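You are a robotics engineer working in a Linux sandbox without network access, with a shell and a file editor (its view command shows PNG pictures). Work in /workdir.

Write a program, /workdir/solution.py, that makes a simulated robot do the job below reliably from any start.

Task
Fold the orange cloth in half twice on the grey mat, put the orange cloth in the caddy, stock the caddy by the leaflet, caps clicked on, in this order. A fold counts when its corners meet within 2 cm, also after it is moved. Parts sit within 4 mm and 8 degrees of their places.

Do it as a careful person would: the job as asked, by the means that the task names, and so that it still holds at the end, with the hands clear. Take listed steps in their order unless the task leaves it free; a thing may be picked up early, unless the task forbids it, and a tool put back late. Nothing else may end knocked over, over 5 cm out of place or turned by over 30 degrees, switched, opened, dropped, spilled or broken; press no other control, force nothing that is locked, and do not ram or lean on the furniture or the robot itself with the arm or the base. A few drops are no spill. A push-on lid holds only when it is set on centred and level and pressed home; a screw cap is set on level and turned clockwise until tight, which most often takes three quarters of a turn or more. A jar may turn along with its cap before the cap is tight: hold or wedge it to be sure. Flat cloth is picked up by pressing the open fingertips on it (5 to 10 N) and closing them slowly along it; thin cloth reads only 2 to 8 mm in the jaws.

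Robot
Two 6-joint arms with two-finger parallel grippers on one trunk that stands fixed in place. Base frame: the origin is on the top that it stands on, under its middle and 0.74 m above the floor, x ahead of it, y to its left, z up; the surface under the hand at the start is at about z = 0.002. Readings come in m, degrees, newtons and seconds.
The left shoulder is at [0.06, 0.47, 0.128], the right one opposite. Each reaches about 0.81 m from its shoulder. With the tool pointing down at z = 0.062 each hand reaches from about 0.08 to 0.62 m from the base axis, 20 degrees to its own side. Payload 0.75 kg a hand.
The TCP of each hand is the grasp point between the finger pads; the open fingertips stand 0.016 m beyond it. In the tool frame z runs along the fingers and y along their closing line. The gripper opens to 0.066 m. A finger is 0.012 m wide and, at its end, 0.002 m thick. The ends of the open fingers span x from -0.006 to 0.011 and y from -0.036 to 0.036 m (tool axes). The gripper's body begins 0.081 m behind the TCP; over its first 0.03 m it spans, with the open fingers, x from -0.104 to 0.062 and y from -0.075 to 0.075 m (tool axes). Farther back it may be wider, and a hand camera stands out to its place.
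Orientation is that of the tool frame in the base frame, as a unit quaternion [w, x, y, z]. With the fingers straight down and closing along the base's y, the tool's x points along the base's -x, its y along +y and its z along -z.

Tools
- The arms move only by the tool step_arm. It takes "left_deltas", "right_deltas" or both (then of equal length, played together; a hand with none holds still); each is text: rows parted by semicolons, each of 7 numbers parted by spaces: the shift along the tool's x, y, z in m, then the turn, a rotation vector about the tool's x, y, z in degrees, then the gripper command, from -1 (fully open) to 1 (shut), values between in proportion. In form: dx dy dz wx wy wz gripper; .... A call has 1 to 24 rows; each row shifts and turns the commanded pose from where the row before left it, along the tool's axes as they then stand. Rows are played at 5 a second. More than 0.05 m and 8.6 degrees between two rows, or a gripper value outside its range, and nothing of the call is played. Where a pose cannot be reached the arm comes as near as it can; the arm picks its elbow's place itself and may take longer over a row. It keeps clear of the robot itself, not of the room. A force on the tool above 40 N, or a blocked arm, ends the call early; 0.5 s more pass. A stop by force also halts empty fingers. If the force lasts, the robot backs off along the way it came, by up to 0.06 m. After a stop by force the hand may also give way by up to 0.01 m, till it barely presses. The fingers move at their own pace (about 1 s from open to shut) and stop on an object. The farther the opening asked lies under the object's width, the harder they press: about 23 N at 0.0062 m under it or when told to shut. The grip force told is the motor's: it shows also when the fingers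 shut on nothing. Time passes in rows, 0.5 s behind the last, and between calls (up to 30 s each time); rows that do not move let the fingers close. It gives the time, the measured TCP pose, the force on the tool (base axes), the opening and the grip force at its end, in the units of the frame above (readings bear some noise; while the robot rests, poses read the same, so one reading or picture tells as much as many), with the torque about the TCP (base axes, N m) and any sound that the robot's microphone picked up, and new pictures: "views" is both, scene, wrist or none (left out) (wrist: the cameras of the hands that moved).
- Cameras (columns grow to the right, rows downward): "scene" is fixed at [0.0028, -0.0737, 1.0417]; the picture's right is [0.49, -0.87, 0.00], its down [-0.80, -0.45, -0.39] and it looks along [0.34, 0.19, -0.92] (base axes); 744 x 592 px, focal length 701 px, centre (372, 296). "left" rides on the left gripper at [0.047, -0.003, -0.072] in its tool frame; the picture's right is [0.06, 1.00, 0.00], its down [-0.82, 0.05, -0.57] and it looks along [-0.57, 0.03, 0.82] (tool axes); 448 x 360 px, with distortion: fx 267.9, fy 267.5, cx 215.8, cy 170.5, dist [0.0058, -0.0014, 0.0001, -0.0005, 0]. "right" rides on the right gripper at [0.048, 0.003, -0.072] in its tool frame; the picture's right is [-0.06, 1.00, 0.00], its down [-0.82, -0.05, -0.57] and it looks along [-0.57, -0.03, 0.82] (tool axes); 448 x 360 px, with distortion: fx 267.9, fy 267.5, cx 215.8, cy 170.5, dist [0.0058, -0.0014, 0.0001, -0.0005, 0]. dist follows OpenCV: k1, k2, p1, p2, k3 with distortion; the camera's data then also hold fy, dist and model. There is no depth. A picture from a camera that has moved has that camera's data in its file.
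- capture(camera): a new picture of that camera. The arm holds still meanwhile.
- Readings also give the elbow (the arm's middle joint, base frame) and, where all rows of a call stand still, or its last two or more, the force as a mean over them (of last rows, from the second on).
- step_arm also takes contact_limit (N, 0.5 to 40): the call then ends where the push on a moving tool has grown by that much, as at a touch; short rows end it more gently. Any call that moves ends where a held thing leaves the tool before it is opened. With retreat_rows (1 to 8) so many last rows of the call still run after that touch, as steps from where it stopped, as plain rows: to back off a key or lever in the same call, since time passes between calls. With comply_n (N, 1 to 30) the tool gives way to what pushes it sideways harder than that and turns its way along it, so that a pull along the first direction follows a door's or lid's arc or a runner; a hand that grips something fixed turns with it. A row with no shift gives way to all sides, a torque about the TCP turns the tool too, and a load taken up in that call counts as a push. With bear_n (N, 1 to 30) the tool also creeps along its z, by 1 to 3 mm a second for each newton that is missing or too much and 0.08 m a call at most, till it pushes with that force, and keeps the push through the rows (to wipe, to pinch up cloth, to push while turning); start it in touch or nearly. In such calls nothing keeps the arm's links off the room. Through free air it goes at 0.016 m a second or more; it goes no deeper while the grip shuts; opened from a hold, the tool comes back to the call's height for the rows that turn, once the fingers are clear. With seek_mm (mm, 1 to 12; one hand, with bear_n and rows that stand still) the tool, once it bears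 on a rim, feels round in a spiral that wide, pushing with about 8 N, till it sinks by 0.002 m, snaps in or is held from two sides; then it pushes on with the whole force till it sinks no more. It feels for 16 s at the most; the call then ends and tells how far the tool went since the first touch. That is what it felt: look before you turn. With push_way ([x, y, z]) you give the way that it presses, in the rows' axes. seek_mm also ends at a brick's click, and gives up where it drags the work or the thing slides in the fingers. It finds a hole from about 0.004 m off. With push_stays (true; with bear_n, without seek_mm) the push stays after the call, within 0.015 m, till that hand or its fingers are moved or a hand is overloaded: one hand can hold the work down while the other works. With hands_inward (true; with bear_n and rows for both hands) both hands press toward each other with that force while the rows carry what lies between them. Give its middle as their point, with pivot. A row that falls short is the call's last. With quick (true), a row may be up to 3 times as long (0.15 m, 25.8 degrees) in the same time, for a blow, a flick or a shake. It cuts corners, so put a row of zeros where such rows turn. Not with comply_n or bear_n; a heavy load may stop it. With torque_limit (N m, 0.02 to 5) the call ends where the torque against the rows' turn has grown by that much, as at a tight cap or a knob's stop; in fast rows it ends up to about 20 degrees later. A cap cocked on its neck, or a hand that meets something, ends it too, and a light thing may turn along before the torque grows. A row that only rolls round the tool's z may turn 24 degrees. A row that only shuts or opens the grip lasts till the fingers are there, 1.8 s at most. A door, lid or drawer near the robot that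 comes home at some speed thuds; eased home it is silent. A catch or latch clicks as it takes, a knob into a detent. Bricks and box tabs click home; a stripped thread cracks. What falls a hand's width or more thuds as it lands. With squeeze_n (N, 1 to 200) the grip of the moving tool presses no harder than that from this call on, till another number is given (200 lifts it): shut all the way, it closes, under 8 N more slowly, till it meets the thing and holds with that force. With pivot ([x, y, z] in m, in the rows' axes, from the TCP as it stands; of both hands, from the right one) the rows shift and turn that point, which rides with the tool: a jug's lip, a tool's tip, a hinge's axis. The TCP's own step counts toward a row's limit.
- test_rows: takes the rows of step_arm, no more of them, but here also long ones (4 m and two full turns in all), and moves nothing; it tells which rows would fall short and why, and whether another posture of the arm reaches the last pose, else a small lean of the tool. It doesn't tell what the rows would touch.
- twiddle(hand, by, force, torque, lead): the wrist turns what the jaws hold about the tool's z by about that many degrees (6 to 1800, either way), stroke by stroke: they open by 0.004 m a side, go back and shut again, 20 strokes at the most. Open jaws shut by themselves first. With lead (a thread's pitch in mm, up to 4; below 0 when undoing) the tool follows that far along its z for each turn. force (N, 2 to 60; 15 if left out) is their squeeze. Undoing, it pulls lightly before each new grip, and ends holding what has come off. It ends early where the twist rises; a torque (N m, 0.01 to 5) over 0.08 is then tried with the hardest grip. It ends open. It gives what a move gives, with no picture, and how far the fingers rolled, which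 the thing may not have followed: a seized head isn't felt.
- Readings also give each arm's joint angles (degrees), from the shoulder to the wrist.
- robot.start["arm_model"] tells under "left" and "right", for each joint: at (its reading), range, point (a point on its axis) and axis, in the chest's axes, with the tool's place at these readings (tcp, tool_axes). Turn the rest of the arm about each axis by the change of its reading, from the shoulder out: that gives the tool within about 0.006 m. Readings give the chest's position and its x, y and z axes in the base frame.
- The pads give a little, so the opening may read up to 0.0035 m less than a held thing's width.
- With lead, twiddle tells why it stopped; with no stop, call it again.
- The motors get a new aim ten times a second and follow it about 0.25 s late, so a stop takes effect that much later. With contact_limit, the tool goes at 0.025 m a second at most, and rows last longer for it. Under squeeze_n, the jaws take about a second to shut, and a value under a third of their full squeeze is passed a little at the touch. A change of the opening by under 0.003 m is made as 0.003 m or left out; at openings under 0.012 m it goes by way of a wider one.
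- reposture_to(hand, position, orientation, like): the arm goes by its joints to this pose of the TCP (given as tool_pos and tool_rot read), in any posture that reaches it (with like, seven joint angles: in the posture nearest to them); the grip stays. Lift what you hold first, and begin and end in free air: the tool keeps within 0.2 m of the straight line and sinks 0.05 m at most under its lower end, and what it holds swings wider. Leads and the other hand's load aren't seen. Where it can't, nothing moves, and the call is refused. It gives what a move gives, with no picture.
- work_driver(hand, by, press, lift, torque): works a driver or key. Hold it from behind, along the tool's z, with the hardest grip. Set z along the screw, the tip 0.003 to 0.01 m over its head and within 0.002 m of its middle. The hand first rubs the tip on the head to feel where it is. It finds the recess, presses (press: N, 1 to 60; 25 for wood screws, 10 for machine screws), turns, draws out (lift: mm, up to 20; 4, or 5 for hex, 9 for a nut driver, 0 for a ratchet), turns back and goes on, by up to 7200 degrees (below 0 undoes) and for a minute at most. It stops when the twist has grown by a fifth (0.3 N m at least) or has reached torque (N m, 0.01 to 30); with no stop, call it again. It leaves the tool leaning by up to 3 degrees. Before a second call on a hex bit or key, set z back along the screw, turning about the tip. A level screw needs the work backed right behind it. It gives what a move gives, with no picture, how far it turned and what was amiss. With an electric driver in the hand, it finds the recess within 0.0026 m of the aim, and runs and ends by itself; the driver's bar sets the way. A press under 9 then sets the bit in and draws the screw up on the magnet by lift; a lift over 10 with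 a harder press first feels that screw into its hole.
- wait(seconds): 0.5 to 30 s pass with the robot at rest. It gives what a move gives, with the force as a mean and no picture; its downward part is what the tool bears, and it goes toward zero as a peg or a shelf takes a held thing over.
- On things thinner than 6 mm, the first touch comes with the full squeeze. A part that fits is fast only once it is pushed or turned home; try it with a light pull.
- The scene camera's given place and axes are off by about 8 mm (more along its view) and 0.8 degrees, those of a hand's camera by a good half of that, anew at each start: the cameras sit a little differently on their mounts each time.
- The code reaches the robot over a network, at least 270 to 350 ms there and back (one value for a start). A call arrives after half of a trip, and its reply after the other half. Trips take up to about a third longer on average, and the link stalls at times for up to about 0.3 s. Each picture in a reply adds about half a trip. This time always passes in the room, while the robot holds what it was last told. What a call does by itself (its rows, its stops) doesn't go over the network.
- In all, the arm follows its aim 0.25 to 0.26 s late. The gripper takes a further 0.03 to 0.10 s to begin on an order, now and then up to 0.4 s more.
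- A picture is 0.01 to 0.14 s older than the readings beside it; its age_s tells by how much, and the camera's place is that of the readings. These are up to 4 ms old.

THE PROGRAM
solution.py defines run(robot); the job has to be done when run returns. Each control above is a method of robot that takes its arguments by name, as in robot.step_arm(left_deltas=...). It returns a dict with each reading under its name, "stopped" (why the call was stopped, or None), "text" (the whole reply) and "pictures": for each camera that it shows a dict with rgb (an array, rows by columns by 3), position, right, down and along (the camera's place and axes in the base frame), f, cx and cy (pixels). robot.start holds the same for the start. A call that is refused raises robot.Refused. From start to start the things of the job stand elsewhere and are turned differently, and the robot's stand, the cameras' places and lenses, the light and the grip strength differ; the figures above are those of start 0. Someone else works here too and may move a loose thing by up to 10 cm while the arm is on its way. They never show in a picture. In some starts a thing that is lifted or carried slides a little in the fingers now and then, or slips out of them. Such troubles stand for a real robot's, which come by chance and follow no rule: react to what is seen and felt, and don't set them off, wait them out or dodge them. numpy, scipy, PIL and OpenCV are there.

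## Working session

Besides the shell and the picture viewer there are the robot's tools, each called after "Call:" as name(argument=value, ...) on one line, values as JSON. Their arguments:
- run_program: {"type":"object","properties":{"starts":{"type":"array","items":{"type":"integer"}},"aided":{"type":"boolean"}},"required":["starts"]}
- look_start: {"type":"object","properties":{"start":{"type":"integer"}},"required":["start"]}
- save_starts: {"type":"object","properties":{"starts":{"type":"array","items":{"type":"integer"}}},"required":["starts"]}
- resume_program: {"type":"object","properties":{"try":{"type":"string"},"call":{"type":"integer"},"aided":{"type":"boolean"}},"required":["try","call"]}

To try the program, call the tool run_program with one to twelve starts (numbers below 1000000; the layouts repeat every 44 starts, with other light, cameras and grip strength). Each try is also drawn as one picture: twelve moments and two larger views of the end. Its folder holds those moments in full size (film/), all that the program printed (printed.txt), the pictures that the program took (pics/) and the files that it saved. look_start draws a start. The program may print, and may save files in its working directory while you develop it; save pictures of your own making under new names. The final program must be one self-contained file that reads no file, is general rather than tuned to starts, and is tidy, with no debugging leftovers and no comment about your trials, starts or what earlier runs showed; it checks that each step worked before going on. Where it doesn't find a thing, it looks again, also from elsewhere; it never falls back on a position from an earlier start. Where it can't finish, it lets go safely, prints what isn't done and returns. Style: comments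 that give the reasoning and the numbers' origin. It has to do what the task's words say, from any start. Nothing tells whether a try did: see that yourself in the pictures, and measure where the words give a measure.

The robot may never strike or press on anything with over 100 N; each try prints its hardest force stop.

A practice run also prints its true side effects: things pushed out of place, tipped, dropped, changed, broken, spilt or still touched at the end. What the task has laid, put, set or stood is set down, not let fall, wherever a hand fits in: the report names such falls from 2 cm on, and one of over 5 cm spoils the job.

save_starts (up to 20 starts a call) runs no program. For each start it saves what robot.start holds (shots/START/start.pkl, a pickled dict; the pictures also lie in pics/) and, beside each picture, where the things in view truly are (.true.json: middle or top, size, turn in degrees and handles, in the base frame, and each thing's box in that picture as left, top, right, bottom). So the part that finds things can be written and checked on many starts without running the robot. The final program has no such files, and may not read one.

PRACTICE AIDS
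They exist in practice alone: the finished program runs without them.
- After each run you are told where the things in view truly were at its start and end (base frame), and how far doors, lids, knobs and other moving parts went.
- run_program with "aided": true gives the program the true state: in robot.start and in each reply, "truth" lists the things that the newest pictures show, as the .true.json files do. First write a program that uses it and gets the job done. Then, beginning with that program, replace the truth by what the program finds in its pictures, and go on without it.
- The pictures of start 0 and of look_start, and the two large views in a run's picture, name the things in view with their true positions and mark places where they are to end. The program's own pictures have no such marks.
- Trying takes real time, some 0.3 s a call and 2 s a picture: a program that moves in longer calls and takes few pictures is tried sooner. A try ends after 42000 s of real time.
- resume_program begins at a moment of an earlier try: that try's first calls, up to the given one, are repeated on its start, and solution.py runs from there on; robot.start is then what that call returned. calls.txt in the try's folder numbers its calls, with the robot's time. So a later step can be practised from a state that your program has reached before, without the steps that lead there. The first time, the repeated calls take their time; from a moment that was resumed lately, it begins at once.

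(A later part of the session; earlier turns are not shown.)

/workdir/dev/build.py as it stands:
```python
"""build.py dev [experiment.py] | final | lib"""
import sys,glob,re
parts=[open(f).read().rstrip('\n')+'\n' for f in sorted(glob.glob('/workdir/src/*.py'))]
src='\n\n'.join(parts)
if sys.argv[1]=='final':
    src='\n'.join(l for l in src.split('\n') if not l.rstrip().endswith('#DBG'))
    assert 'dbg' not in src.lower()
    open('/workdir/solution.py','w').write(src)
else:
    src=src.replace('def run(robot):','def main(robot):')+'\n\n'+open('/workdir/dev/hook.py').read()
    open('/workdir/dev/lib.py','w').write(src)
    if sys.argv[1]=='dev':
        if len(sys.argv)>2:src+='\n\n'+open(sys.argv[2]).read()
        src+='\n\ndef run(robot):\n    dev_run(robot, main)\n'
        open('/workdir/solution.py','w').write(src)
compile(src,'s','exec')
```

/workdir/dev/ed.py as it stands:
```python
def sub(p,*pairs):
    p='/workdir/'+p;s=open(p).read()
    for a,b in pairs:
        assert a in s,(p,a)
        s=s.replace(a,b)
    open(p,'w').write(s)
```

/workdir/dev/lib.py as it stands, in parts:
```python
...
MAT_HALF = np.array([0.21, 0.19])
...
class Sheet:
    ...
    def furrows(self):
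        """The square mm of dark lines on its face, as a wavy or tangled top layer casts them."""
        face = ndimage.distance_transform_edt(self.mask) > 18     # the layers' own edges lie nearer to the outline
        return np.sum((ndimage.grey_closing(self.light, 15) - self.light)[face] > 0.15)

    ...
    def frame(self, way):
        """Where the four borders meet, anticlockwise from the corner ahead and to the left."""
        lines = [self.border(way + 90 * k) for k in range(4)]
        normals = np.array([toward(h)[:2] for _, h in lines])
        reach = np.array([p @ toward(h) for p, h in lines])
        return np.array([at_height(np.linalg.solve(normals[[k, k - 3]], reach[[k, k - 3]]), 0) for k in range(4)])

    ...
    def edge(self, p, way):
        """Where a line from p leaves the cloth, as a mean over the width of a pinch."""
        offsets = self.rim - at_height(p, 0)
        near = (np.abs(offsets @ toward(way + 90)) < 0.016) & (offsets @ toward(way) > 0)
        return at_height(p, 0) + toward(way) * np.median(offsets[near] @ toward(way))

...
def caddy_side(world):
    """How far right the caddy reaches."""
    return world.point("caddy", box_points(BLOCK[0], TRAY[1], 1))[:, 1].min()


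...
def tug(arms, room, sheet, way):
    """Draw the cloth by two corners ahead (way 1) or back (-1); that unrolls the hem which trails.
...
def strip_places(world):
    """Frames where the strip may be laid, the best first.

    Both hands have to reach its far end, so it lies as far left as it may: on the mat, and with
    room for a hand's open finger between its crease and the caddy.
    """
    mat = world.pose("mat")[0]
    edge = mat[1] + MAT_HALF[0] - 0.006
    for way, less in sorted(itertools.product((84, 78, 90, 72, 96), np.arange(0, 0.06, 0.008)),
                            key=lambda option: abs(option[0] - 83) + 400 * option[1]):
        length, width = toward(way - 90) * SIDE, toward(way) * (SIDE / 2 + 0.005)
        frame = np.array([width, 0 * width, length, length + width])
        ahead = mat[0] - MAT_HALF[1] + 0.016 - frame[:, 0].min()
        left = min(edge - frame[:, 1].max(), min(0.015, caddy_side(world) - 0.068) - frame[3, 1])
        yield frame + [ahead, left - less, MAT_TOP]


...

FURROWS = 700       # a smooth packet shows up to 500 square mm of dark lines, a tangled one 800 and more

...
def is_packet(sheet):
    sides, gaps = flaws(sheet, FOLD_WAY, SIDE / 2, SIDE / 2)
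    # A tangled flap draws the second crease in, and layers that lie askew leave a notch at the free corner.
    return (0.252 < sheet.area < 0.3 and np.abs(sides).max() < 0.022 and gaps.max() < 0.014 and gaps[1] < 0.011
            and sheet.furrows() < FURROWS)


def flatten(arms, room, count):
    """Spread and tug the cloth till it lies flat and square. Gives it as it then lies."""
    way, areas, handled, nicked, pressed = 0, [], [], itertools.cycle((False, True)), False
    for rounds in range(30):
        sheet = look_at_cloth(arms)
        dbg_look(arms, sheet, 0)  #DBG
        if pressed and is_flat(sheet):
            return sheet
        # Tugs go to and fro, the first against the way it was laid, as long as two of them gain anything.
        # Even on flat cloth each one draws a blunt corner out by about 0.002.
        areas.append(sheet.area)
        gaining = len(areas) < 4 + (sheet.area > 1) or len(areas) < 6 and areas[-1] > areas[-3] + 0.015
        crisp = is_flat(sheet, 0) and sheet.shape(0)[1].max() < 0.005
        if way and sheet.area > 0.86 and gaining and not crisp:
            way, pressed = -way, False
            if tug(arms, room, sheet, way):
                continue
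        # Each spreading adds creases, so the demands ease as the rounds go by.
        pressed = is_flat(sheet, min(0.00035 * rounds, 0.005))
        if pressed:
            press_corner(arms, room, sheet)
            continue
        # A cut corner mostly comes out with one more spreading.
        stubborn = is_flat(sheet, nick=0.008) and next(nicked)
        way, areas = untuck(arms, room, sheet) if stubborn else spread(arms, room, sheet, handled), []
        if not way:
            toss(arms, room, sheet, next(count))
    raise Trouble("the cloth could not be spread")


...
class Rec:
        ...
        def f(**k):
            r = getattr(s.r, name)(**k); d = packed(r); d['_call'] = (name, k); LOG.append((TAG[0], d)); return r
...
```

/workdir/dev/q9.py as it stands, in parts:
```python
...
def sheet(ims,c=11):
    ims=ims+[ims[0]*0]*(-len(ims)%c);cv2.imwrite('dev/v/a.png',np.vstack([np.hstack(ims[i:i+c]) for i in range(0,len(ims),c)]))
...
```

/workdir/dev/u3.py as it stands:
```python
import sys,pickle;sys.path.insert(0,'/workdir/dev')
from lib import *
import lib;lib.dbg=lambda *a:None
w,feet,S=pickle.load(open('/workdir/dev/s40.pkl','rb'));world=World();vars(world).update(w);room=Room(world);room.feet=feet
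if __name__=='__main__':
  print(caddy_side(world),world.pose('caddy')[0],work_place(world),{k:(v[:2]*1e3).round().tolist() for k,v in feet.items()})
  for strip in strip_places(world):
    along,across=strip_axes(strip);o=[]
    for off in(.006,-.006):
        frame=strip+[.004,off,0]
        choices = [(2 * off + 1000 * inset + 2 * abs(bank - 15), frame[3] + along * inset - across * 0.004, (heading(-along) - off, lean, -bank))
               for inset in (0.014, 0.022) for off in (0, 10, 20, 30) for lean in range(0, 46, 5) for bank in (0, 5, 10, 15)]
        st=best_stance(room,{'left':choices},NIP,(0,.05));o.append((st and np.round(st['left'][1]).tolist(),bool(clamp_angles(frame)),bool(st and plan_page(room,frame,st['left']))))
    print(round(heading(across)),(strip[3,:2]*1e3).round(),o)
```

```bash
cd /workdir && python - <<'E'
import sys;sys.path.insert(0,'/workdir/dev')
from ed import sub
sub('src/g_fold.py',('''    room for a hand's open finger between its crease and the caddy.
''','''    room for a hand's open finger between its crease and the caddy. The farther right the caddy
    forces it, the nearer it lies to the mat's front edge.
'''),('''        ahead = mat[0] - MAT_HALF[1] + 0.016 - frame[:, 0].min()
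        left = min(edge - frame[:, 1].max(), min(0.015, caddy_side(world) - 0.068) - frame[3, 1])
''','''        ahead = mat[0] - MAT_HALF[1] + np.interp(beside, (-0.095, -0.075), (-0.002, 0.016)) - frame[:, 0].min()
        left = min(edge - frame[:, 1].max(), beside - frame[3, 1])
'''),('''    edge = mat[1] + MAT_HALF[0] - 0.006
''','''    edge, beside = mat[1] + MAT_HALF[0] - 0.006, min(0.015, caddy_side(world) - 0.068)
'''),
('FURROWS = 700       # a smooth packet shows up to 500 square mm of dark lines, a tangled one 800 and more','FURROWS = 1000      # a smooth packet shows up to 900 square mm of dark lines, a tangled one 1300 and more'),
('''    return (0.252 < sheet.area < 0.3 and np.abs(sides).max() < 0.022 and gaps.max() < 0.014 and gaps[1] < 0.011
            and sheet.furrows() < FURROWS)''','''    # A flap that has swung out over the hems widens the open end, but trailing into the caddy draws it back.
    return (0.252 < sheet.area < 0.3 and np.abs(sides - [0.006, 0, 0, 0]).max() < 0.022
            and np.all(gaps < [0.028, 0.011, 0.014, 0.014]) and sheet.furrows() < FURROWS)'''),
('''            way, pressed = -way, False
            if tug(arms, room, sheet, way):
                continue
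''','''            way, pressed = next((to for to in (-way, way) if tug(arms, room, sheet, to)), 0), False
            if way:
                continue
'''))
E
python dev/build.py lib && python dev/u3.py | head -16; cat > dev/u4.py <<'E'
from u3 import *
import lib,time
class Stop(Exception):pass
def stop(*a,**k):print('  would go',{s:np.round(np.r_[v[0][:2]*1e3,v[1]]).tolist() for s,v in a[2].items()});raise Stop
lib.take=lib.come_down=stop;lib.dbg=lambda *a:print('  ',*a) if a[0].startswith('##') else None
def trav(*a,**k):print('  travel');raise Stop
lib.travel=trav
for n,f,a in((96,tug,(1,)),(96,tug,(-1,)),(215,tug,(1,)),(215,press_corner,()),(215,fold_first,()),(96,fold_first,())):
    print(n,f.__name__,a);t=time.time()
    try:print('  ->',f(None,room,S[n],*a))
    except Stop:pass
    except Trouble as e:print('  ',e)
E
cd dev && python u4.py; grep -l "## way 84 \[\[2[0-9]*, -[456]" ../runs/1[4-8]*/dbg.txt
```

```text
-0.028171285800487805 [0.3814 0.097  0.0032] [ 0.3451 -0.2032  0.    ] {'blower': [219.0, 287.0], 'tube': [114.0, 341.0], 'pot': [213.0, 194.0], 'blue cap': [333.0, 267.0], 'lid': [464.0, 311.0], 'black cap': [397.0, 321.0]}
84 [480. -96.] [(None, True, False), (None, True, False)]
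84 [ 480. -104.] [(None, True, False), ([-36.0, 40.0, 0.0], True, True)]
78 [490. -96.] [(None, True, False), (None, True, False)]
90 [466. -96.] [(None, True, False), (None, True, False)]
84 [ 480. -112.] [(None, True, False), ([-36.0, 45.0, 0.0], True, True)]
78 [ 490. -104.] [(None, True, False), ([-32.0, 40.0, 0.0], True, True)]
90 [ 466. -104.] [([-20.0, 40.0, 0.0], True, True), ([-20.0, 40.0, -5.0], True, True)]
84 [ 480. -120.] [([-26.0, 40.0, -5.0], True, True), ([-36.0, 45.0, 0.0], True, True)]
72 [497. -96.] [(None, True, False), (None, True, False)]
78 [ 490. -112.] [(None, True, False), ([-32.0, 45.0, 0.0], True, True)]
96 [465. -96.] [(None, True, False), ([-24.0, 40.0, 0.0], True, True)]
90 [ 466. -112.] [([-20.0, 45.0, 0.0], True, True), ([-30.0, 40.0, -5.0], True, True)]
84 [ 480. -128.] [([-36.0, 40.0, -5.0], True, True), ([-36.0, 45.0, 0.0], True, True)]
72 [ 497. -104.] [(None, True, False), (None, True, False)]
78 [ 490. -120.] [(None, True, False), ([-32.0, 45.0, 0.0], True, True)]
96 tug (1,)
  -> False
96 tug (-1,)
  would go {'left': [243.0, -55.0, 140.0, -10.0, 0.0], 'right': [213.0, -307.0, 0.0, 0.0, 0.0]}
215 tug (1,)
  would go {'left': [464.0, -85.0, 280.0, 35.0, 0.0], 'right': [455.0, -339.0, 0.0, 0.0, 0.0]}
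215 press_corner ()
  -> None
215 fold_first ()
   ## way 78 [[218, -70], [490, -128]]
  would go {'left': [336.0, -75.0, -92.0, 25.0, 0.0], 'right': [327.0, -334.0, 88.0, 0.0, 0.0]}
96 fold_first ()
   ## way 78 [[218, -70], [490, -128]]
  would go {'left': [366.0, -69.0, -91.0, 25.0, 0.0], 'right': [336.0, -327.0, 83.0, 0.0, 0.0]}
../runs/145_start102/dbg.txt
../runs/147_start102/dbg.txt
../runs/157_start58/dbg.txt
../runs/169_start58/dbg.txt
../runs/170_start58/dbg.txt
../runs/177_start146/dbg.txt
../runs/177_start162/dbg.txt
../runs/184_start190/dbg.txt
```

```bash
cd /workdir && wc -l src/*.py solution.py && python dev/build.py dev dev/x65.py && wc -l solution.py && cat dev/x65.py
```

```text
   174 src/a_kin.py
   487 src/b_view.py
   231 src/c_arm.py
   194 src/d_room.py
   269 src/e_find.py
   179 src/f_sheet.py
   222 src/g_cloth.py
   514 src/g_fold.py
   513 src/h_stock.py
    26 src/i_run.py
  2763 solution.py
  5572 total
3021 solution.py
def main(robot):
    arms = Arms(robot, World());room=Room(arms.world);views = survey(arms);dbg_save("survey", arms)
    find_loose(arms, room, [view for view in views if view.side == HAND][:len(SURVEY)])
    if dbg_name().split('_')[-1] in('28','109'):
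        SOFT[0]=8
        for name, *place in LEAFLET:stock(arms, room, name, place)
        return
    sheet = flatten(arms, room, itertools.count())
    sheet = carry_out(arms, room, sheet, fold_first, is_flat, lambda s:dbg('## OK' if is_strip(s) else '## STOP strip') or .45<s.area<.62);MORE[0]=1
    sheet = carry_out(arms, room, sheet, fold_second, is_strip, is_packet)
    MORE[0]=0
    carry_out(arms, room, sheet, stow, is_packet, lambda stowed: is_stowed(stowed, room.world))
```

Call:
run_program(starts=[84,128,172,216], aided=true)

```text
start 84: the program ran to its end; ended at 632 s after 235 calls; force stops 0; side effects: none; picture: runs/186_start84/film.png
truly, at the start (base frame, m): orange cloth middle [0.434, -0.197, 0.021], its own corners [[0.322, -0.183, 0.006], [0.395, -0.225, 0.003], [0.557, -0.248, 0.007], [0.462, -0.089, 0.004]], 31% lying open; grey mat top [0.375, -0.145, 0.002], turned -90.0 degrees; caddy top [0.375, 0.072, 0.006], turned 180.0 degrees; white spray bottle middle [0.37, 0.411, 0.048], turned 93.0 degrees; red air blower middle [0.213, 0.291, 0.059], turned -146.0 degrees; yellow swab tube middle [0.109, 0.344, 0.039], turned -3.0 degrees; green putty pot middle [0.209, 0.2, 0.022], turned -5.0 degrees; blue bottle cap middle [0.326, 0.271, 0.015], turned -135.0 degrees; black tube cap middle [0.389, 0.325, 0.009], turned 73.0 degrees; green pot lid middle [0.456, 0.316, 0.008], turned 174.0 degrees; teal cleaning caddy middle [0.375, 0.103, 0.019], turned 180.0 degrees; leaflet middle [0.636, 0.328, 0.133], turned -91.0 degrees
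truly, at the end (base frame, m): orange cloth middle [0.367, 0.09, 0.01], its own corners [[0.303, 0.022, 0.009], [0.307, 0.02, 0.016], [0.311, 0.017, 0.019], [0.307, 0.021, 0.007]], 26% lying open; grey mat top [0.375, -0.145, 0.002], turned -90.0 degrees; caddy top [0.375, 0.072, 0.006], turned 180.0 degrees; white spray bottle middle [0.37, 0.411, 0.048], turned 93.0 degrees; red air blower middle [0.213, 0.291, 0.059], turned -146.0 degrees; yellow swab tube middle [0.109, 0.344, 0.039], turned -3.0 degrees; green putty pot middle [0.209, 0.2, 0.022], turned -5.0 degrees; blue bottle cap middle [0.326, 0.271, 0.015], turned -135.0 degrees; black tube cap middle [0.389, 0.325, 0.009], turned 73.0 degrees; green pot lid middle [0.456, 0.316, 0.008], turned 174.0 degrees; teal cleaning caddy middle [0.375, 0.103, 0.019], turned 180.0 degrees; red data lead middle [0.233, -0.453, 0.002]; yellow data lead middle [0.33, -0.453, 0.002]; red data plug middle [0.257, -0.545, 0.004], turned 90.0 degrees; yellow data plug middle [0.306, -0.545, 0.004], turned 90.0 degrees; red data plug middle [0.209, -0.545, 0.004], turned 90.0 degrees

start 128: the program ran to its end; ended at 470 s after 156 calls; force stops 0; side effects: none; picture: runs/186_start128/film.png
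truly, at the start (base frame, m): orange cloth middle [0.434, -0.197, 0.021], its own corners [[0.322, -0.183, 0.006], [0.395, -0.225, 0.003], [0.557, -0.248, 0.007], [0.462, -0.089, 0.004]], 31% lying open; grey mat top [0.375, -0.145, 0.002], turned -90.0 degrees; caddy top [0.375, 0.072, 0.006], turned 180.0 degrees; white spray bottle middle [0.37, 0.411, 0.048], turned 93.0 degrees; red air blower middle [0.213, 0.291, 0.059], turned -146.0 degrees; yellow swab tube middle [0.109, 0.344, 0.039], turned -3.0 degrees; green putty pot middle [0.209, 0.2, 0.022], turned -5.0 degrees; blue bottle cap middle [0.326, 0.271, 0.015], turned -135.0 degrees; black tube cap middle [0.389, 0.325, 0.009], turned 73.0 degrees; green pot lid middle [0.456, 0.316, 0.008], turned 174.0 degrees; teal cleaning caddy middle [0.375, 0.103, 0.019], turned 180.0 degrees; leaflet middle [0.636, 0.328, 0.133], turned -91.0 degrees
truly, at the end (base frame, m): orange cloth middle [0.336, -0.166, 0.004], its own corners [[0.186, -0.202, 0.006], [0.456, -0.259, 0.01], [0.463, -0.252, 0.012], [0.19, -0.199, 0.003]], 51% lying open; grey mat top [0.375, -0.145, 0.002], turned -90.0 degrees; caddy top [0.375, 0.072, 0.006], turned 180.0 degrees; white spray bottle middle [0.37, 0.411, 0.048], turned 93.0 degrees; red air blower middle [0.213, 0.291, 0.059], turned -146.0 degrees; yellow swab tube middle [0.109, 0.344, 0.039], turned -3.0 degrees; green putty pot middle [0.209, 0.2, 0.022], turned -5.0 degrees; blue bottle cap middle [0.326, 0.271, 0.015], turned -135.0 degrees; black tube cap middle [0.389, 0.325, 0.009], turned 73.0 degrees; green pot lid middle [0.456, 0.316, 0.008], turned 174.0 degrees; teal cleaning caddy middle [0.375, 0.103, 0.019], turned 180.0 degrees; yellow data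 lead middle [0.33, -0.453, 0.002]; red data lead middle [0.233, -0.453, 0.002]; blue data lead middle [0.427, -0.453, 0.002]; leaflet middle [0.636, 0.328, 0.133], turned -91.0 degrees; yellow data plug middle [0.354, -0.545, 0.004], turned 90.0 degrees
<run_path>.Trouble: the strip lies out of reach

start 172: the program ran to its end; ended at 644 s after 237 calls; force stops 0; side effects: none; picture: runs/186_start172/film.png
truly, at the start (base frame, m): orange cloth middle [0.434, -0.197, 0.021], its own corners [[0.322, -0.183, 0.006], [0.395, -0.225, 0.003], [0.557, -0.248, 0.007], [0.462, -0.089, 0.004]], 31% lying open; grey mat top [0.375, -0.145, 0.002], turned -90.0 degrees; caddy top [0.375, 0.072, 0.006], turned 180.0 degrees; white spray bottle middle [0.37, 0.411, 0.048], turned 93.0 degrees; red air blower middle [0.213, 0.291, 0.059], turned -146.0 degrees; yellow swab tube middle [0.109, 0.344, 0.039], turned -3.0 degrees; green putty pot middle [0.209, 0.2, 0.022], turned -5.0 degrees; blue bottle cap middle [0.326, 0.271, 0.015], turned -135.0 degrees; black tube cap middle [0.389, 0.325, 0.009], turned 73.0 degrees; green pot lid middle [0.456, 0.316, 0.008], turned 174.0 degrees; teal cleaning caddy middle [0.375, 0.103, 0.019], turned 180.0 degrees; leaflet middle [0.636, 0.328, 0.133], turned -91.0 degrees
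truly, at the end (base frame, m): orange cloth middle [0.378, 0.087, 0.01], its own corners [[0.326, 0.013, 0.009], [0.332, 0.016, 0.017], [0.329, 0.006, 0.022], [0.33, 0.014, 0.007]], 26% lying open; grey mat top [0.375, -0.145, 0.002], turned -90.0 degrees; caddy top [0.375, 0.072, 0.006], turned 180.0 degrees; white spray bottle middle [0.37, 0.411, 0.048], turned 93.0 degrees; red air blower middle [0.213, 0.291, 0.059], turned -146.0 degrees; yellow swab tube middle [0.109, 0.344, 0.039], turned -3.0 degrees; green putty pot middle [0.209, 0.2, 0.022], turned -5.0 degrees; blue bottle cap middle [0.326, 0.271, 0.015], turned -135.0 degrees; black tube cap middle [0.389, 0.325, 0.009], turned 73.0 degrees; green pot lid middle [0.456, 0.316, 0.008], turned 174.0 degrees; teal cleaning caddy middle [0.375, 0.103, 0.019], turned 180.0 degrees; red data lead middle [0.233, -0.453, 0.002]; yellow data lead middle [0.33, -0.453, 0.002]; red data plug middle [0.257, -0.545, 0.004], turned 90.0 degrees; yellow data plug middle [0.306, -0.545, 0.004], turned 90.0 degrees; yellow data plug middle [0.354, -0.545, 0.004], turned 90.0 degrees

start 216: the program ran to its end; ended at 681 s after 253 calls; force stops 0; side effects: none; picture: runs/186_start216/film.png
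truly, at the start (base frame, m): orange cloth middle [0.434, -0.197, 0.021], its own corners [[0.322, -0.183, 0.006], [0.395, -0.225, 0.003], [0.557, -0.248, 0.007], [0.462, -0.089, 0.004]], 31% lying open; grey mat top [0.375, -0.145, 0.002], turned -90.0 degrees; caddy top [0.375, 0.072, 0.006], turned 180.0 degrees; white spray bottle middle [0.37, 0.411, 0.048], turned 93.0 degrees; red air blower middle [0.213, 0.291, 0.059], turned -146.0 degrees; yellow swab tube middle [0.109, 0.344, 0.039], turned -3.0 degrees; green putty pot middle [0.209, 0.2, 0.022], turned -5.0 degrees; blue bottle cap middle [0.326, 0.271, 0.015], turned -135.0 degrees; black tube cap middle [0.389, 0.325, 0.009], turned 73.0 degrees; green pot lid middle [0.456, 0.316, 0.008], turned 174.0 degrees; teal cleaning caddy middle [0.375, 0.103, 0.019], turned 180.0 degrees; leaflet middle [0.636, 0.328, 0.133], turned -91.0 degrees
truly, at the end (base frame, m): orange cloth middle [0.37, 0.086, 0.01], its own corners [[0.314, 0.013, 0.009], [0.311, 0.012, 0.015], [0.318, 0.009, 0.014], [0.314, 0.013, 0.008]], 26% lying open; grey mat top [0.375, -0.145, 0.002], turned -90.0 degrees; caddy top [0.375, 0.072, 0.006], turned 180.0 degrees; white spray bottle middle [0.37, 0.411, 0.048], turned 93.0 degrees; red air blower middle [0.213, 0.291, 0.059], turned -146.0 degrees; yellow swab tube middle [0.109, 0.344, 0.039], turned -3.0 degrees; green putty pot middle [0.209, 0.2, 0.022], turned -5.0 degrees; blue bottle cap middle [0.326, 0.271, 0.015], turned -135.0 degrees; black tube cap middle [0.389, 0.325, 0.009], turned 73.0 degrees; green pot lid middle [0.456, 0.316, 0.008], turned 174.0 degrees; teal cleaning caddy middle [0.375, 0.103, 0.019], turned 180.0 degrees; red data lead middle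 [0.233, -0.453, 0.002]; yellow data lead middle [0.33, -0.453, 0.002]; red data plug middle [0.257, -0.545, 0.004], turned 90.0 degrees; yellow data plug middle [0.306, -0.545, 0.004], turned 90.0 degrees; red data plug middle [0.209, -0.545, 0.004], turned 90.0 degrees
```

```bash
cd /workdir && tail -n 14 runs/186_start128/dbg.txt | cut -c1-220; grep -n "def " src/g_fold.py; sed -n '/^def strip_places/,/^def fold_first/p' src/g_fold.py | head -80
```

```text
theta None None
Traceback (most recent call last):
  File "solution.py", line 2889, in dev_run
    try: main(Rec(robot))
         ~~~~^^^^^^^^^^^^
  File "solution.py", line 3015, in main
    sheet = carry_out(arms, room, sheet, fold_second, is_strip, is_packet)
  File "solution.py", line 2261, in carry_out
    step(arms, room, sheet)
    ~~~~^^^^^^^^^^^^^^^^^^^
  File "solution.py", line 2060, in fold_second
    raise Trouble("the strip lies out of reach")
<run_path>.Trouble: the strip lies out of reach

5:def spread(arms, room, sheet, handled):
36:def toss(arms, room, sheet, count):
58:def tug(arms, room, sheet, way):
86:def untuck(arms, room, sheet):
103:def press_corner(arms, room, sheet):
115:def strip_places(world):
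133:def fold_first(arms, room, sheet):
169:def strip_axes(frame):
175:def inner_finger(place):
181:def plan_page(room, frame, nipped):
187:    def usable(side, pose):
190:    def beside(other, back, z, ahead):
212:def clamp_angles(frame):
220:def plan_second(room, frame):
232:def crease_shift(frame, view, tip):
244:def wall_route(frame, stance, turned):
257:def clamp_wall(arms, frame):
282:def fold_second(arms, room, sheet):
328:def end_edges(view, corner, along, across):
349:def square_up(arms, room, corner, along, across):
380:def flaws(sheet, way, length, width):
386:def is_flat(sheet, slack=0.005, nick=0.0):
392:def is_strip(sheet):
399:def is_packet(sheet):
407:def flatten(arms, room, count):
437:def is_stowed(sheet, world):
448:def stow(arms, room, sheet):
488:def carry_out(arms, room, sheet, step, ready, done):
501:def fold_and_stow(arms, room):
def strip_places(world):
    """Frames where the strip may be laid, the best first.

    Both hands have to reach its far end, so it lies as far left as it may: on the mat, and with
    room for a hand's open finger between its crease and the caddy. The farther right the caddy
    forces it, the nearer it lies to the mat's front edge.
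    """
    mat = world.pose("mat")[0]
    edge, beside = mat[1] + MAT_HALF[0] - 0.006, min(0.015, caddy_side(world) - 0.068)
    for way, less in sorted(itertools.product((84, 78, 90, 72, 96), np.arange(0, 0.06, 0.008)),
                            key=lambda option: abs(option[0] - 83) + 400 * option[1]):
        length, width = toward(way - 90) * SIDE, toward(way) * (SIDE / 2 + 0.005)
        frame = np.array([width, 0 * width, length, length + width])
        ahead = mat[0] - MAT_HALF[1] + np.interp(beside, (-0.095, -0.075), (-0.002, 0.016)) - frame[:, 0].min()
        left = min(edge - frame[:, 1].max(), beside - frame[3, 1])
        yield frame + [ahead, left - less, MAT_TOP]


def fold_first(arms, room, sheet):
```

```bash
cd /workdir && sed -n '/^def fold_first/,/^def is_stowed/p' src/g_fold.py | head -330
```

```text
def fold_first(arms, room, sheet):
    """Both ends of the crease to be are pinched, so that the cloth hangs doubled, and it is laid down so."""
    frame = sheet.taut().frame(0)
    # The near half comes to lie on top, and would come out 0.004 too long if pinched at the middle.
    points = {side: (frame[near] + frame[far]) / 2 + unit(frame[near] - frame[far]) * 0.002
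              for side, near, far in (("left", 1, 0), ("right", 2, 3))}
    choices = {}
    for side, other in itertools.permutations(points):
        inward = heading(points[other] - points[side])
        edge = sheet.edge(points[side] + toward(inward) * 0.05, inward + 180)
        choices[side] = edge_choices(at_height(edge, CLOTH_Z), inward)
    line = choices["left"][0][1] - choices["right"][0][1]
    for strip in strip_places(room.world):
        along, across = strip_axes(strip)
        if not all(plan_second(room, strip + [0.004, off, 0]) for off in (0.006, -0.006)):
            continue
        turn = wrap(heading(along) - heading(line))
        middle = (strip[0] + strip[3]) / 2 - across * 0.015     # the crease falls beyond the fingers
        ends = {side: middle + sign * along * norm(line) / 2 for side, sign in zip(SHOULDER, (1, -1))}
        plan = plan_laying(room, choices, PINCH, ends, dict.fromkeys(SHOULDER, turn), heading(across), glide(SIDE / 2, 0.05))
        if plan:
            dbg("## way", round(heading(across)), (strip[[0, 3], :2] * 1e3).round().astype(int).tolist())  #DBG
            if take(arms, sheet, plan[0], PINCH, at_hems=True):
                lay(arms, plan)
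            return
    raise Trouble("there is no room to fold the cloth")


# The hands stop short of the near end by as much cloth as lies in and round their fingers.
SHORT = {"left": 0.048, "right": 0.034}
WALL_INSET = 0.009      # the wall's foot lies inside the diagonal by about the radius of its bend
CLAMP = 0.06            # jaws wide enough to come down on both sides of a wall that sags
FIRM_HOLD = 0.00215     # the jaws read 0.002 or less if they have only the rim of the lower layer
CLAMP_Z = 0.016         # low enough to catch the lower layer, and clear of the two that stay on the mat


def strip_axes(frame):
    """Along the strip toward the robot, and across it from the hems to the crease."""
    near_crease, near_hems, far_hems, far_crease = frame
    return unit(near_hems - far_hems + near_crease - far_crease), unit(near_crease - near_hems + far_crease - far_hems)


def inner_finger(place):
    """Where the left hand's nip holds the upper layer."""
    tip, (yaw, _, _) = place
    return tip + toward(yaw - 90) * NIP / 2


def plan_page(room, frame, nipped):
    """Routes on which the hands turn the strip's far half over like a page, or None.

    The right one banks, so that what it holds is nearly turned over, and the left one tilts away
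    from it as the parts leave room. The stops follow an arc whose radius is half the strip's length.
    """
    def usable(side, pose):
        return reachable(side, *pose) and room.clearance(pose, 0.04) > 0.012

    def beside(other, back, z, ahead):
        tip = at_height(frame[0] - across * 0.012 - along * (back + (inner_finger(nipped) - frame[3]) @ along - 0.01), z)
        ahead += max(0, nipped[1][1] - 20)    # righted by more, the hand would curl the flap's end back
        tilts = sorted(itertools.product(range(0, 41, 8), range(2, 45, 8)), key=lambda t: 2 * t[0] + abs(t[1] - 35))
        poses = (tip_pose(tip, (heading(-along), ahead - less, -tilt)) for less, tilt in tilts)
        return next((pose for pose in poses if usable("left", pose) and hands_gap({"left": pose, "right": other}) > 0.012), None)

    along, across = strip_axes(frame)
    for bank, lean in ((40, 0), (36, 5), (30, 10)):
        right = [tip_pose(at_height(frame[1] + across * 0.015 - along * back, z), (heading(across), lean + more, -bank * share))
                 for back, z, more, share in ((0.21, 0.06, 28, -0.25), (0.16, 0.088, 24, 0), (0.115, 0.085, 18, 0.35),
                                              (0.07, 0.055, 6, 0.85), (SHORT["right"] + 0.005, 0.03, 0, 1),
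                                              (SHORT["right"], 0.016, 0, 1))]
        if all(usable("right", pose) for pose in right):
            left = [beside(other, *stop) for other, stop in zip(right, (
                (0.185, 0.074, 15), (0.15, 0.083, 8), (0.11, 0.08, 0), (0.07, 0.054, -4),
                (SHORT["left"] + 0.005, 0.031, -5), (SHORT["left"], 0.02, -5)))]
            if all(left):
                return {"left": left, "right": right}
    return None


def clamp_angles(frame):
    """The right hand's angles at the wall, or None. Each degree off the diagonal gains it 0.002 of reach."""
    diagonal = unit(sum(strip_axes(frame)))
    options = ((heading(diagonal) - off, 35, 10) for off in (0, 3, 6, 9, 12))
    return next((angles for angles in options
                 if reachable("right", *tip_pose(frame[2] + diagonal * 0.03, angles), margin=3)), None)


def plan_second(room, frame):
    """The left hand's stance at the far end of the crease, and the routes of plan_page(); or None."""
    along, across = strip_axes(frame)
    # The crease is a loop about 0.01 high, which the views from the hems' side show 0.004 too far out.
    choices = [(2 * off + 1000 * inset + 2 * abs(bank - 15), frame[3] + along * inset - across * 0.004, (heading(-along) - off, lean, -bank))
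               for inset in (0.014, 0.022) for off in (0, 10, 20, 30) for lean in range(0, 46, 5) for bank in (0, 5, 10, 15)]
    stance = best_stance(room, {"left": choices}, NIP, (0, 0.05))
    page = stance and clamp_angles(frame) and plan_page(room, frame, stance["left"])
    dbg_second(stance, page)  #DBG
    return page and (stance, page)


def crease_shift(frame, view, tip):
    """The shift that puts the nip's middle 0.003 outside the crease, as a close view has it.

    From 0.008 outside it misses; inside, the outer finger sweeps one layer over the other.
    """
    (along, across), outward = strip_axes(frame), np.arange(-0.011, 0.007, 0.0005)
    points = at_height(tip, 0.006) + np.linspace(-0.006, 0.006, 5)[:, None, None] * along + outward[:, None] * across
    cloth = sample(view.orange(), view.pixels(points), 0, False) > 0
    dbg("crease", (np.where(cloth, outward, outward[0]).max(1) * 1e3).round(1).tolist())  #DBG
    return across * (np.median(np.where(cloth, outward, outward[0]).max(1)) + 0.003)


def wall_route(frame, stance, turned):
    """The left hand's arc about the diagonal from the far hems' corner, till the cloth stands upright."""
    along, across = strip_axes(frame)
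    diagonal, outward = unit(along + across), unit(across - along)
    tip = inner_finger(stance) + along * 0.005
    foot = frame[2] + diagonal * ((tip - frame[2]) @ diagonal) - outward * WALL_INSET
    radius = (tip - foot) @ outward - 0.008     # the cloth bends round rather than sharply
    route = [tip_pose(at_height(tip, 0.018), stance[1])]
    for angle, (_, R) in zip(np.radians(np.linspace(25, 89, 5)), between("left", route[0], turned, np.linspace(0.2, 1, 5))):
        route.append((foot + radius * (outward * np.cos(angle) + UP * np.sin(angle)) - R @ TIP, R))
    return route


def clamp_wall(arms, frame):
    """Lower the right hand's jaws round the wall near its foot, and shut them. Says whether they hold two layers.

    They bank, so that the outer finger gets under a lower layer that has hardly risen, and the
    inner one stays off what lies on the mat, which it would drag along.
    """
    along, across = strip_axes(frame)
    diagonal, foot = unit(along + across), frame[2] + unit(along - across) * WALL_INSET
    for inset in (0.03, 0.038):     # farther along the diagonal, the wall is higher
        outside, stance = ({"right": (foot + diagonal * way, clamp_angles(frame))} for way in (0.006, inset))
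        arms.jaws["right"] = CLAMP
        arms.move("right", drawn_in("right", raised(outside, 0.07)["right"], 28), rest=1)
        arms.move("right", raised(stance, CLAMP_Z + 0.014)["right"], step=0.01, rest=1)
        arms.settle(raised(stance, CLAMP_Z + 0.008), 0.002, 2)
        arms.move("right", raised(stance, CLAMP_Z)["right"], rest=1)
        dbg_snap(arms, "down"); dbg_rel(arms, "down")  #DBG
        shut_shifting(arms, "right", unit(along - across) * 0.007)
        dbg("pinch", arms.opening("left"), arms.opening("right")); dbg_rel(arms, "shut")  #DBG
        if arms.opening("right") > FIRM_HOLD:
            return True
        arms.set_jaws({"right": CLAMP}, rows=2)
    rise(arms, ["right"], 0.15)
    return False


def fold_second(arms, room, sheet):
    """A pinch takes only the layer on top. So the left hand lifts the far end by the crease, till it
    stands like a wall along a diagonal; there the right hand can take both layers by their faces."""
    frame = sheet.frame(FOLD_WAY) + UP * MAT_TOP
    along, across = strip_axes(frame)
    dbg_rel(arms, "start", heading(across))  #DBG
    plan = plan_second(room, frame)
    if not plan:
        raise Trouble("the strip lies out of reach")
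    stance, page = plan
    dbg_plan([stance])  #DBG
    arms.jaws["right"] = CLAMP
    travel(arms, {"right": aloft("right", tip_pose(frame[2], (heading(along + across), 35, 0)))})
    stance = come_down(arms, sheet, stance, NIP, 0.007, functools.partial(crease_shift, frame))
    if not stance:
        return
    dbg_more(arms, "astride", "left")  #DBG
    if not nip(arms, "left", toward(stance["left"][1][0] - 90)):
        return let_go(arms, stance)
    dbg_more(arms, "nipped", "left")  #DBG
    wall = wall_route(frame, stance["left"], page["left"][0])
    arms.move("left", wall[0], rest=1)
    arms.move("left", *wall[1:], step=0.01, rest=1)
    dbg_more(arms, "wall", "left")  #DBG
    if not (holds_cloth(arms, "left") and clamp_wall(arms, frame)):
        arms.move("left", *wall[-2::-1], step=0.01)
        return let_go(arms, stance)
    arms.move_all({side: route[:-1] for side, route in page.items()}, step=0.012, rest=1)
    arms.move_all({side: route[-1:] for side, route in page.items()}, step=0.006, rest=1)
    dbg_rel(arms, "low"); dbg_snap(arms, "low"); dbg("pinch", [arms.opening(s) for s in SHOULDER], arms.tip("right")[2].round(4))  #DBG

    dbg_more(arms, "low", "left"); dbg_leg(arms, 1)  #DBG
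    # The flap's end stands up in the left hand. That lets go first, so that the end can't topple back.
    arms.set_jaws({"left": NIP}, rows=2)
    rise(arms, ["left"], 0.12)
    dbg_snap(arms, "one"); dbg_leg(arms, 2)  #DBG
    # Half-open jaws would drag the flap along. They open wide, with the lower finger staying where it is.
    arms.set_jaws({"right": 0.012})
    track = arms.track({"right": [shifted(arms, "right", unit(UP - along) * 0.013)]}, 0.0045)["right"]
    arms.play({"right": [(joints, opening) for (joints, _), opening in zip(track + track[-1:], np.linspace(0.012, 0.04, len(track) + 1))]})
    dbg_more(arms, "o40", "left")  #DBG
    arms.move("right", *(shifted(arms, "right", along * way + UP * z) for way, z in ((0.03, 0), (0.035, 0.03), (0.02, 0.06))), step=0.01)
    dbg_rel(arms, "laid")  #DBG
    square_up(arms, room, sheet.edge(frame[1] + across * 0.02 - along * 0.03, heading(along)) - across * 0.02, along, across)


def end_edges(view, corner, along, across):
    """How far the outline and the top layer lie back from the strip's near corner, beside the hems.

    Seen aslant from that end, a layer's edge is a step from the shade under it to its lit top. The
    top layer's is the farthest, and lies about 0.012 high; the outline lies 0.005 high.
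    """
    inward, back = np.arange(-0.02, 0.058, 0.001), np.arange(-0.022, 0.045, 0.0005)
    pixels = view.pixels(at_height(corner, 0.012) + inward[:, None, None] * across - back[:, None] * along)
    cloth = ndimage.binary_fill_holes(sample(view.orange(), pixels, 0, False) > 0)
    rows = np.argmax(cloth[:, back > 0.02].mean(1) > 0.9) + np.arange(3, 38)
    if rows[-1] >= len(inward):
        raise Trouble("the second fold has no corner")
    light, cloth, pixels = ndimage.gaussian_filter(sample(view.light, pixels), (1, 0.5))[rows], cloth[rows], pixels[rows]
    steps = (light[:, 5:] - light[:, :-5] > 0.16) & cloth[:, 5:]
    outline = np.median((corner - view.on_plane(pixels[np.arange(17), cloth[:17].argmax(1)], 0.005)) @ along)
    tops = np.where(steps, back[:-5], -np.inf).max(1)
    tops = tops[tops > outline + 0.004]
    # Where the hem arches up it seems to lie farther back, so its nearer stretches count.
    return outline, np.percentile(tops, 25) if len(tops) > 0.3 * len(rows) else outline


def square_up(arms, room, corner, along, across):
    """Pat the flap's corner down, and draw the flap on till its two layers lie evenly about those under it.

    Letting go scatters it by 0.006, and cloth can only be pulled; that is why it was laid short.
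    """
    travel(arms, {"left": PARKED["left"]})
    poses = (looking_at(corner + (across - along) * 0.009, heading(-along) + turn, 10, 0.045) for turn in (0, 15, 30, 45))
    pose = next((pose for pose in poses if reachable("right", *pose) and room.clearance(pose, FULL_OPENING) > 0.012), None)
    if not pose:
        raise Trouble("the second fold cannot be seen")
    for strokes_left in range(4, -1, -1):
        if strokes_left > 2:    # the first stroke may bring a corner into reach that the first pat missed
            rub(arms, "right", (corner + unit(across - along) * 0.018, (heading(across - along), 0, 0)), 0.016, 5)
            dbg_rel(arms, "patted")  #DBG
        arms.jaws["right"] = FULL_OPENING
        outline, top = end_edges(*arms.look({"right": pose}), corner, along, across)
        lack = (outline + top) / 2 - 0.001
        dbg("pinch edges %.1f %.1f" % (outline * 1e3, top * 1e3)); dbg_snap(arms, "edges")  #DBG
        if lack < 0.0015 or not strokes_left:
            break
        # The soft arm's first 0.003 go into taking up the friction.
        place = corner + across * 0.026 - along * (top + 0.022), (heading(across) - 45, 0, 0)
        rub(arms, "right", place, 0, 2, along * (1.3 * lack + 0.003))
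        dbg_rel(arms, "stroked")  #DBG
    if top - outline > 0.016:
        raise Trouble("the corners of the second fold do not meet")


FURROWS = 1000      # a smooth packet shows up to 900 square mm of dark lines, a tangled one 1300 and more


def flaws(sheet, way, length, width):
    """How far the sides are off a rectangle's, and how far its corners lie off the outline."""
    sides, gaps = sheet.shape(way)
    return sides - [length, width, length, width], gaps


def is_flat(sheet, slack=0.005, nick=0.0):
    # The bridged outline reads 0.005 large, and its corners lie up to 0.006 beyond the cloth's.
    sides, gaps = flaws(sheet.taut(), 0, SIDE + 0.005, SIDE + 0.005)
    return sheet.area > 0.99 - 2 * slack and max(*np.abs(sides), *gaps - nick) < 0.009 + slack


def is_strip(sheet):
    sides, gaps = flaws(sheet, FOLD_WAY, SIDE / 2 + 0.003, SIDE)
    # A wave in the hidden layer draws its end in; smooth strips taper by 0.011 at most.
    return (0.48 < sheet.area < 0.57 and np.abs(sides - [0, 0.004, 0, 0.004]).max() < 0.018 and gaps.max() < 0.017
            and abs(sides[0] - sides[2]) < 0.015)


def is_packet(sheet):
    sides, gaps = flaws(sheet, FOLD_WAY, SIDE / 2, SIDE / 2)
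    # A tangled flap draws the second crease in, and layers that lie askew leave a notch at the free corner.
    # A flap that has swung out over the hems widens the open end, but trailing into the caddy draws it back.
    return (0.252 < sheet.area < 0.3 and np.abs(sides - [0.006, 0, 0, 0]).max() < 0.022
            and np.all(gaps < [0.028, 0.011, 0.014, 0.014]) and sheet.furrows() < FURROWS)


def flatten(arms, room, count):
    """Spread and tug the cloth till it lies flat and square. Gives it as it then lies."""
    way, areas, handled, nicked, pressed = 0, [], [], itertools.cycle((False, True)), False
    for rounds in range(30):
        sheet = look_at_cloth(arms)
        dbg_look(arms, sheet, 0)  #DBG
        if pressed and is_flat(sheet):
            return sheet
        # Tugs go to and fro, the first against the way it was laid, as long as two of them gain anything.
        # Even on flat cloth each one draws a blunt corner out by about 0.002.
        areas.append(sheet.area)
        gaining = len(areas) < 4 + (sheet.area > 1) or len(areas) < 6 and areas[-1] > areas[-3] + 0.015
        crisp = is_flat(sheet, 0) and sheet.shape(0)[1].max() < 0.005
        if way and sheet.area > 0.86 and gaining and not crisp:
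            way, pressed = next((to for to in (-way, way) if tug(arms, room, sheet, to)), 0), False
            if way:
                continue
        # Each spreading adds creases, so the demands ease as the rounds go by.
        pressed = is_flat(sheet, min(0.00035 * rounds, 0.005))
        if pressed:
            press_corner(arms, room, sheet)
            continue
        # A cut corner mostly comes out with one more spreading.
        stubborn = is_flat(sheet, nick=0.008) and next(nicked)
        way, areas = untuck(arms, room, sheet) if stubborn else spread(arms, room, sheet, handled), []
        if not way:
            toss(arms, room, sheet, next(count))
    raise Trouble("the cloth could not be spread")


def is_stowed(sheet, world):
```

```bash
cd /workdir && for s in 84 128 172 216; do echo == $s; grep -E "## way|theta|^start|## OK|## STOP" runs/186_start$s/dbg.txt | grep -v "None" | cut -c1-200 | tail -n 6; done; sed -n '/^def carry_out/,$p' src/g_fold.py; cat src/i_run.py
```

```text
== 84
theta [-36, 45, 0] 36/-29 29/-31 21/-33 16/-41 16/-33 16/-33 R 39/-3
theta [-32, 45, 0] 32/-33 25/-34 17/-35 4/-43 8/-19 1/-10 R 38/-7
theta [-42, 45, 0] 32/-33 25/-34 17/-35 12/-43 6/-27 8/-19 R 38/-7
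## way 78 [[218, -69], [490, -127]]
## OK
theta [-31, 45, 0] 32/-33 26/-34 18/-35 5/-43 14/-28 0/-18 R 38/-7
== 128
theta [-30, 45, 0] 39/-25 33/-27 25/-30 21/-38 20/-31 20/-31 R 39/0
theta [-36, 45, 0] 36/-29 29/-31 21/-33 16/-41 16/-33 16/-33 R 39/-3
theta [-32, 45, 0] 32/-33 25/-34 17/-35 4/-43 8/-19 1/-10 R 38/-7
theta [-42, 45, 0] 32/-33 25/-34 17/-35 12/-43 6/-27 8/-19 R 38/-7
## way 78 [[218, -70], [490, -128]]
## OK
== 172
theta [-36, 45, 0] 36/-29 29/-31 21/-33 16/-41 16/-33 16/-33 R 39/-3
theta [-32, 45, 0] 32/-33 25/-34 17/-35 4/-43 8/-19 1/-10 R 38/-7
theta [-42, 45, 0] 32/-33 25/-34 17/-35 12/-43 6/-27 8/-19 R 38/-7
## way 78 [[218, -70], [489, -127]]
## OK
theta [-41, 40, -5] 28/-34 21/-35 13/-35 8/-43 9/-27 11/-20 R 39/-7
== 216
theta [-36, 45, 0] 36/-29 29/-31 21/-33 16/-41 16/-33 16/-33 R 39/-3
theta [-32, 45, 0] 32/-33 25/-34 17/-35 4/-43 8/-19 1/-10 R 38/-7
theta [-42, 45, 0] 32/-33 25/-34 17/-35 12/-43 6/-27 8/-19 R 38/-7
## way 78 [[218, -70], [490, -127]]
## OK
theta [-31, 45, 0] 33/-33 26/-34 18/-35 5/-43 6/-27 8/-19 R 39/-6
def carry_out(arms, room, sheet, step, ready, done):
    """Take a step, again if it left the cloth as it was. Gives the cloth as it then lies."""
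    for _ in range(3):
        step(arms, room, sheet)
        sheet = look_at_cloth(arms, step is stow)
        dbg_look(arms, sheet, [fold_first, fold_second, stow].index(step) + 1)  #DBG
        if done(sheet):
            return sheet
        if not ready(sheet):
            break
    raise Trouble("the cloth does not lie as it should")


def fold_and_stow(arms, room):
    """Each step starts from what a look finds; after a poor one the cloth is spread out again."""
    count = itertools.count()
    for tries_left in range(4, -1, -1):
        sheet = flatten(arms, room, count)
        try:
            sheet = carry_out(arms, room, sheet, fold_first, is_flat, is_strip)
            sheet = carry_out(arms, room, sheet, fold_second, is_strip, is_packet)
            return carry_out(arms, room, sheet, stow, is_packet, lambda stowed: is_stowed(stowed, room.world))
        except Trouble as reason:
            dbg("## STOP", reason)  #DBG
            if not tries_left:
                raise
            toss(arms, room, look_at_cloth(arms), next(count))
# ---------------------------------------------------------------------------------------------
# The job
# ---------------------------------------------------------------------------------------------

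def withdraw(arms):
    """Open both hands, which hold nothing aloft, and take them clear."""
    arms.set_jaws({side: max(0.026, min(arms.opening(side) + 0.012, FULL_OPENING)) for side in SHOULDER}, rows=2)
    travel(arms, PARKED)


def run(robot):
    arms = Arms(robot, World())
    room, to_do = Room(arms.world), ["cloth", *(step[0] for step in LEAFLET)]
    try:
        find_loose(arms, room, [view for view in survey(arms) if view.side == HAND][:len(SURVEY)])
        dbg_save("survey", arms)  #DBG
        fold_and_stow(arms, room)
        to_do.remove("cloth")
        look_round(arms, room)
        for name, *place in LEAFLET:
            stock(arms, room, name, place)
            to_do.remove(name)
    except Exception as reason:     # whatever it is, the hands still have to let go and get clear
        dbg(traceback.format_exc())  #DBG
        print(f"Not done: {', '.join(to_do)} ({reason}).")
    withdraw(arms)
```

```bash
cd /workdir && python dev/build.py final && wc -l solution.py && grep -ciE "dbg|truth|pickle|open\(" solution.py; python -m pyflakes solution.py 2>&1 | head; python -c "import ast;ast.parse(open('solution.py').read());print('ok')"; cp solution.py dev/final_187.py; rm -rf dev/src_187; cp -r src dev/src_187; diff dev/final_185.py solution.py | head -60
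```

```text
2765 solution.py
0
python3.13: No module named pyflakes
ok
1869c1869,1870
<     room for a hand's open finger between its crease and the caddy.
---
>     room for a hand's open finger between its crease and the caddy. The farther right the caddy
>     forces it, the nearer it lies to the mat's front edge.
1872c1873
<     edge = mat[1] + MAT_HALF[0] - 0.006
---
>     edge, beside = mat[1] + MAT_HALF[0] - 0.006, min(0.015, caddy_side(world) - 0.068)
1877,1878c1878,1879
<         ahead = mat[0] - MAT_HALF[1] + 0.016 - frame[:, 0].min()
<         left = min(edge - frame[:, 1].max(), min(0.015, caddy_side(world) - 0.068) - frame[3, 1])
---
>         ahead = mat[0] - MAT_HALF[1] + np.interp(beside, (-0.095, -0.075), (-0.002, 0.016)) - frame[:, 0].min()
>         left = min(edge - frame[:, 1].max(), beside - frame[3, 1])
2108c2109
< FURROWS = 700       # a smooth packet shows up to 500 square mm of dark lines, a tangled one 800 and more
---
> FURROWS = 1000      # a smooth packet shows up to 900 square mm of dark lines, a tangled one 1300 and more
2133,2134c2134,2136
<     return (0.252 < sheet.area < 0.3 and np.abs(sides).max() < 0.022 and gaps.max() < 0.014 and gaps[1] < 0.011
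<             and sheet.furrows() < FURROWS)
---
>     # A flap that has swung out over the hems widens the open end, but trailing into the caddy draws it back.
>     return (0.252 < sheet.area < 0.3 and np.abs(sides - [0.006, 0, 0, 0]).max() < 0.022
>             and np.all(gaps < [0.028, 0.011, 0.014, 0.014]) and sheet.furrows() < FURROWS)
2150,2151c2152,2153
<             way, pressed = -way, False
<             if tug(arms, room, sheet, way):
---
>             way, pressed = next((to for to in (-way, way) if tug(arms, room, sheet, to)), 0), False
>             if way:
```

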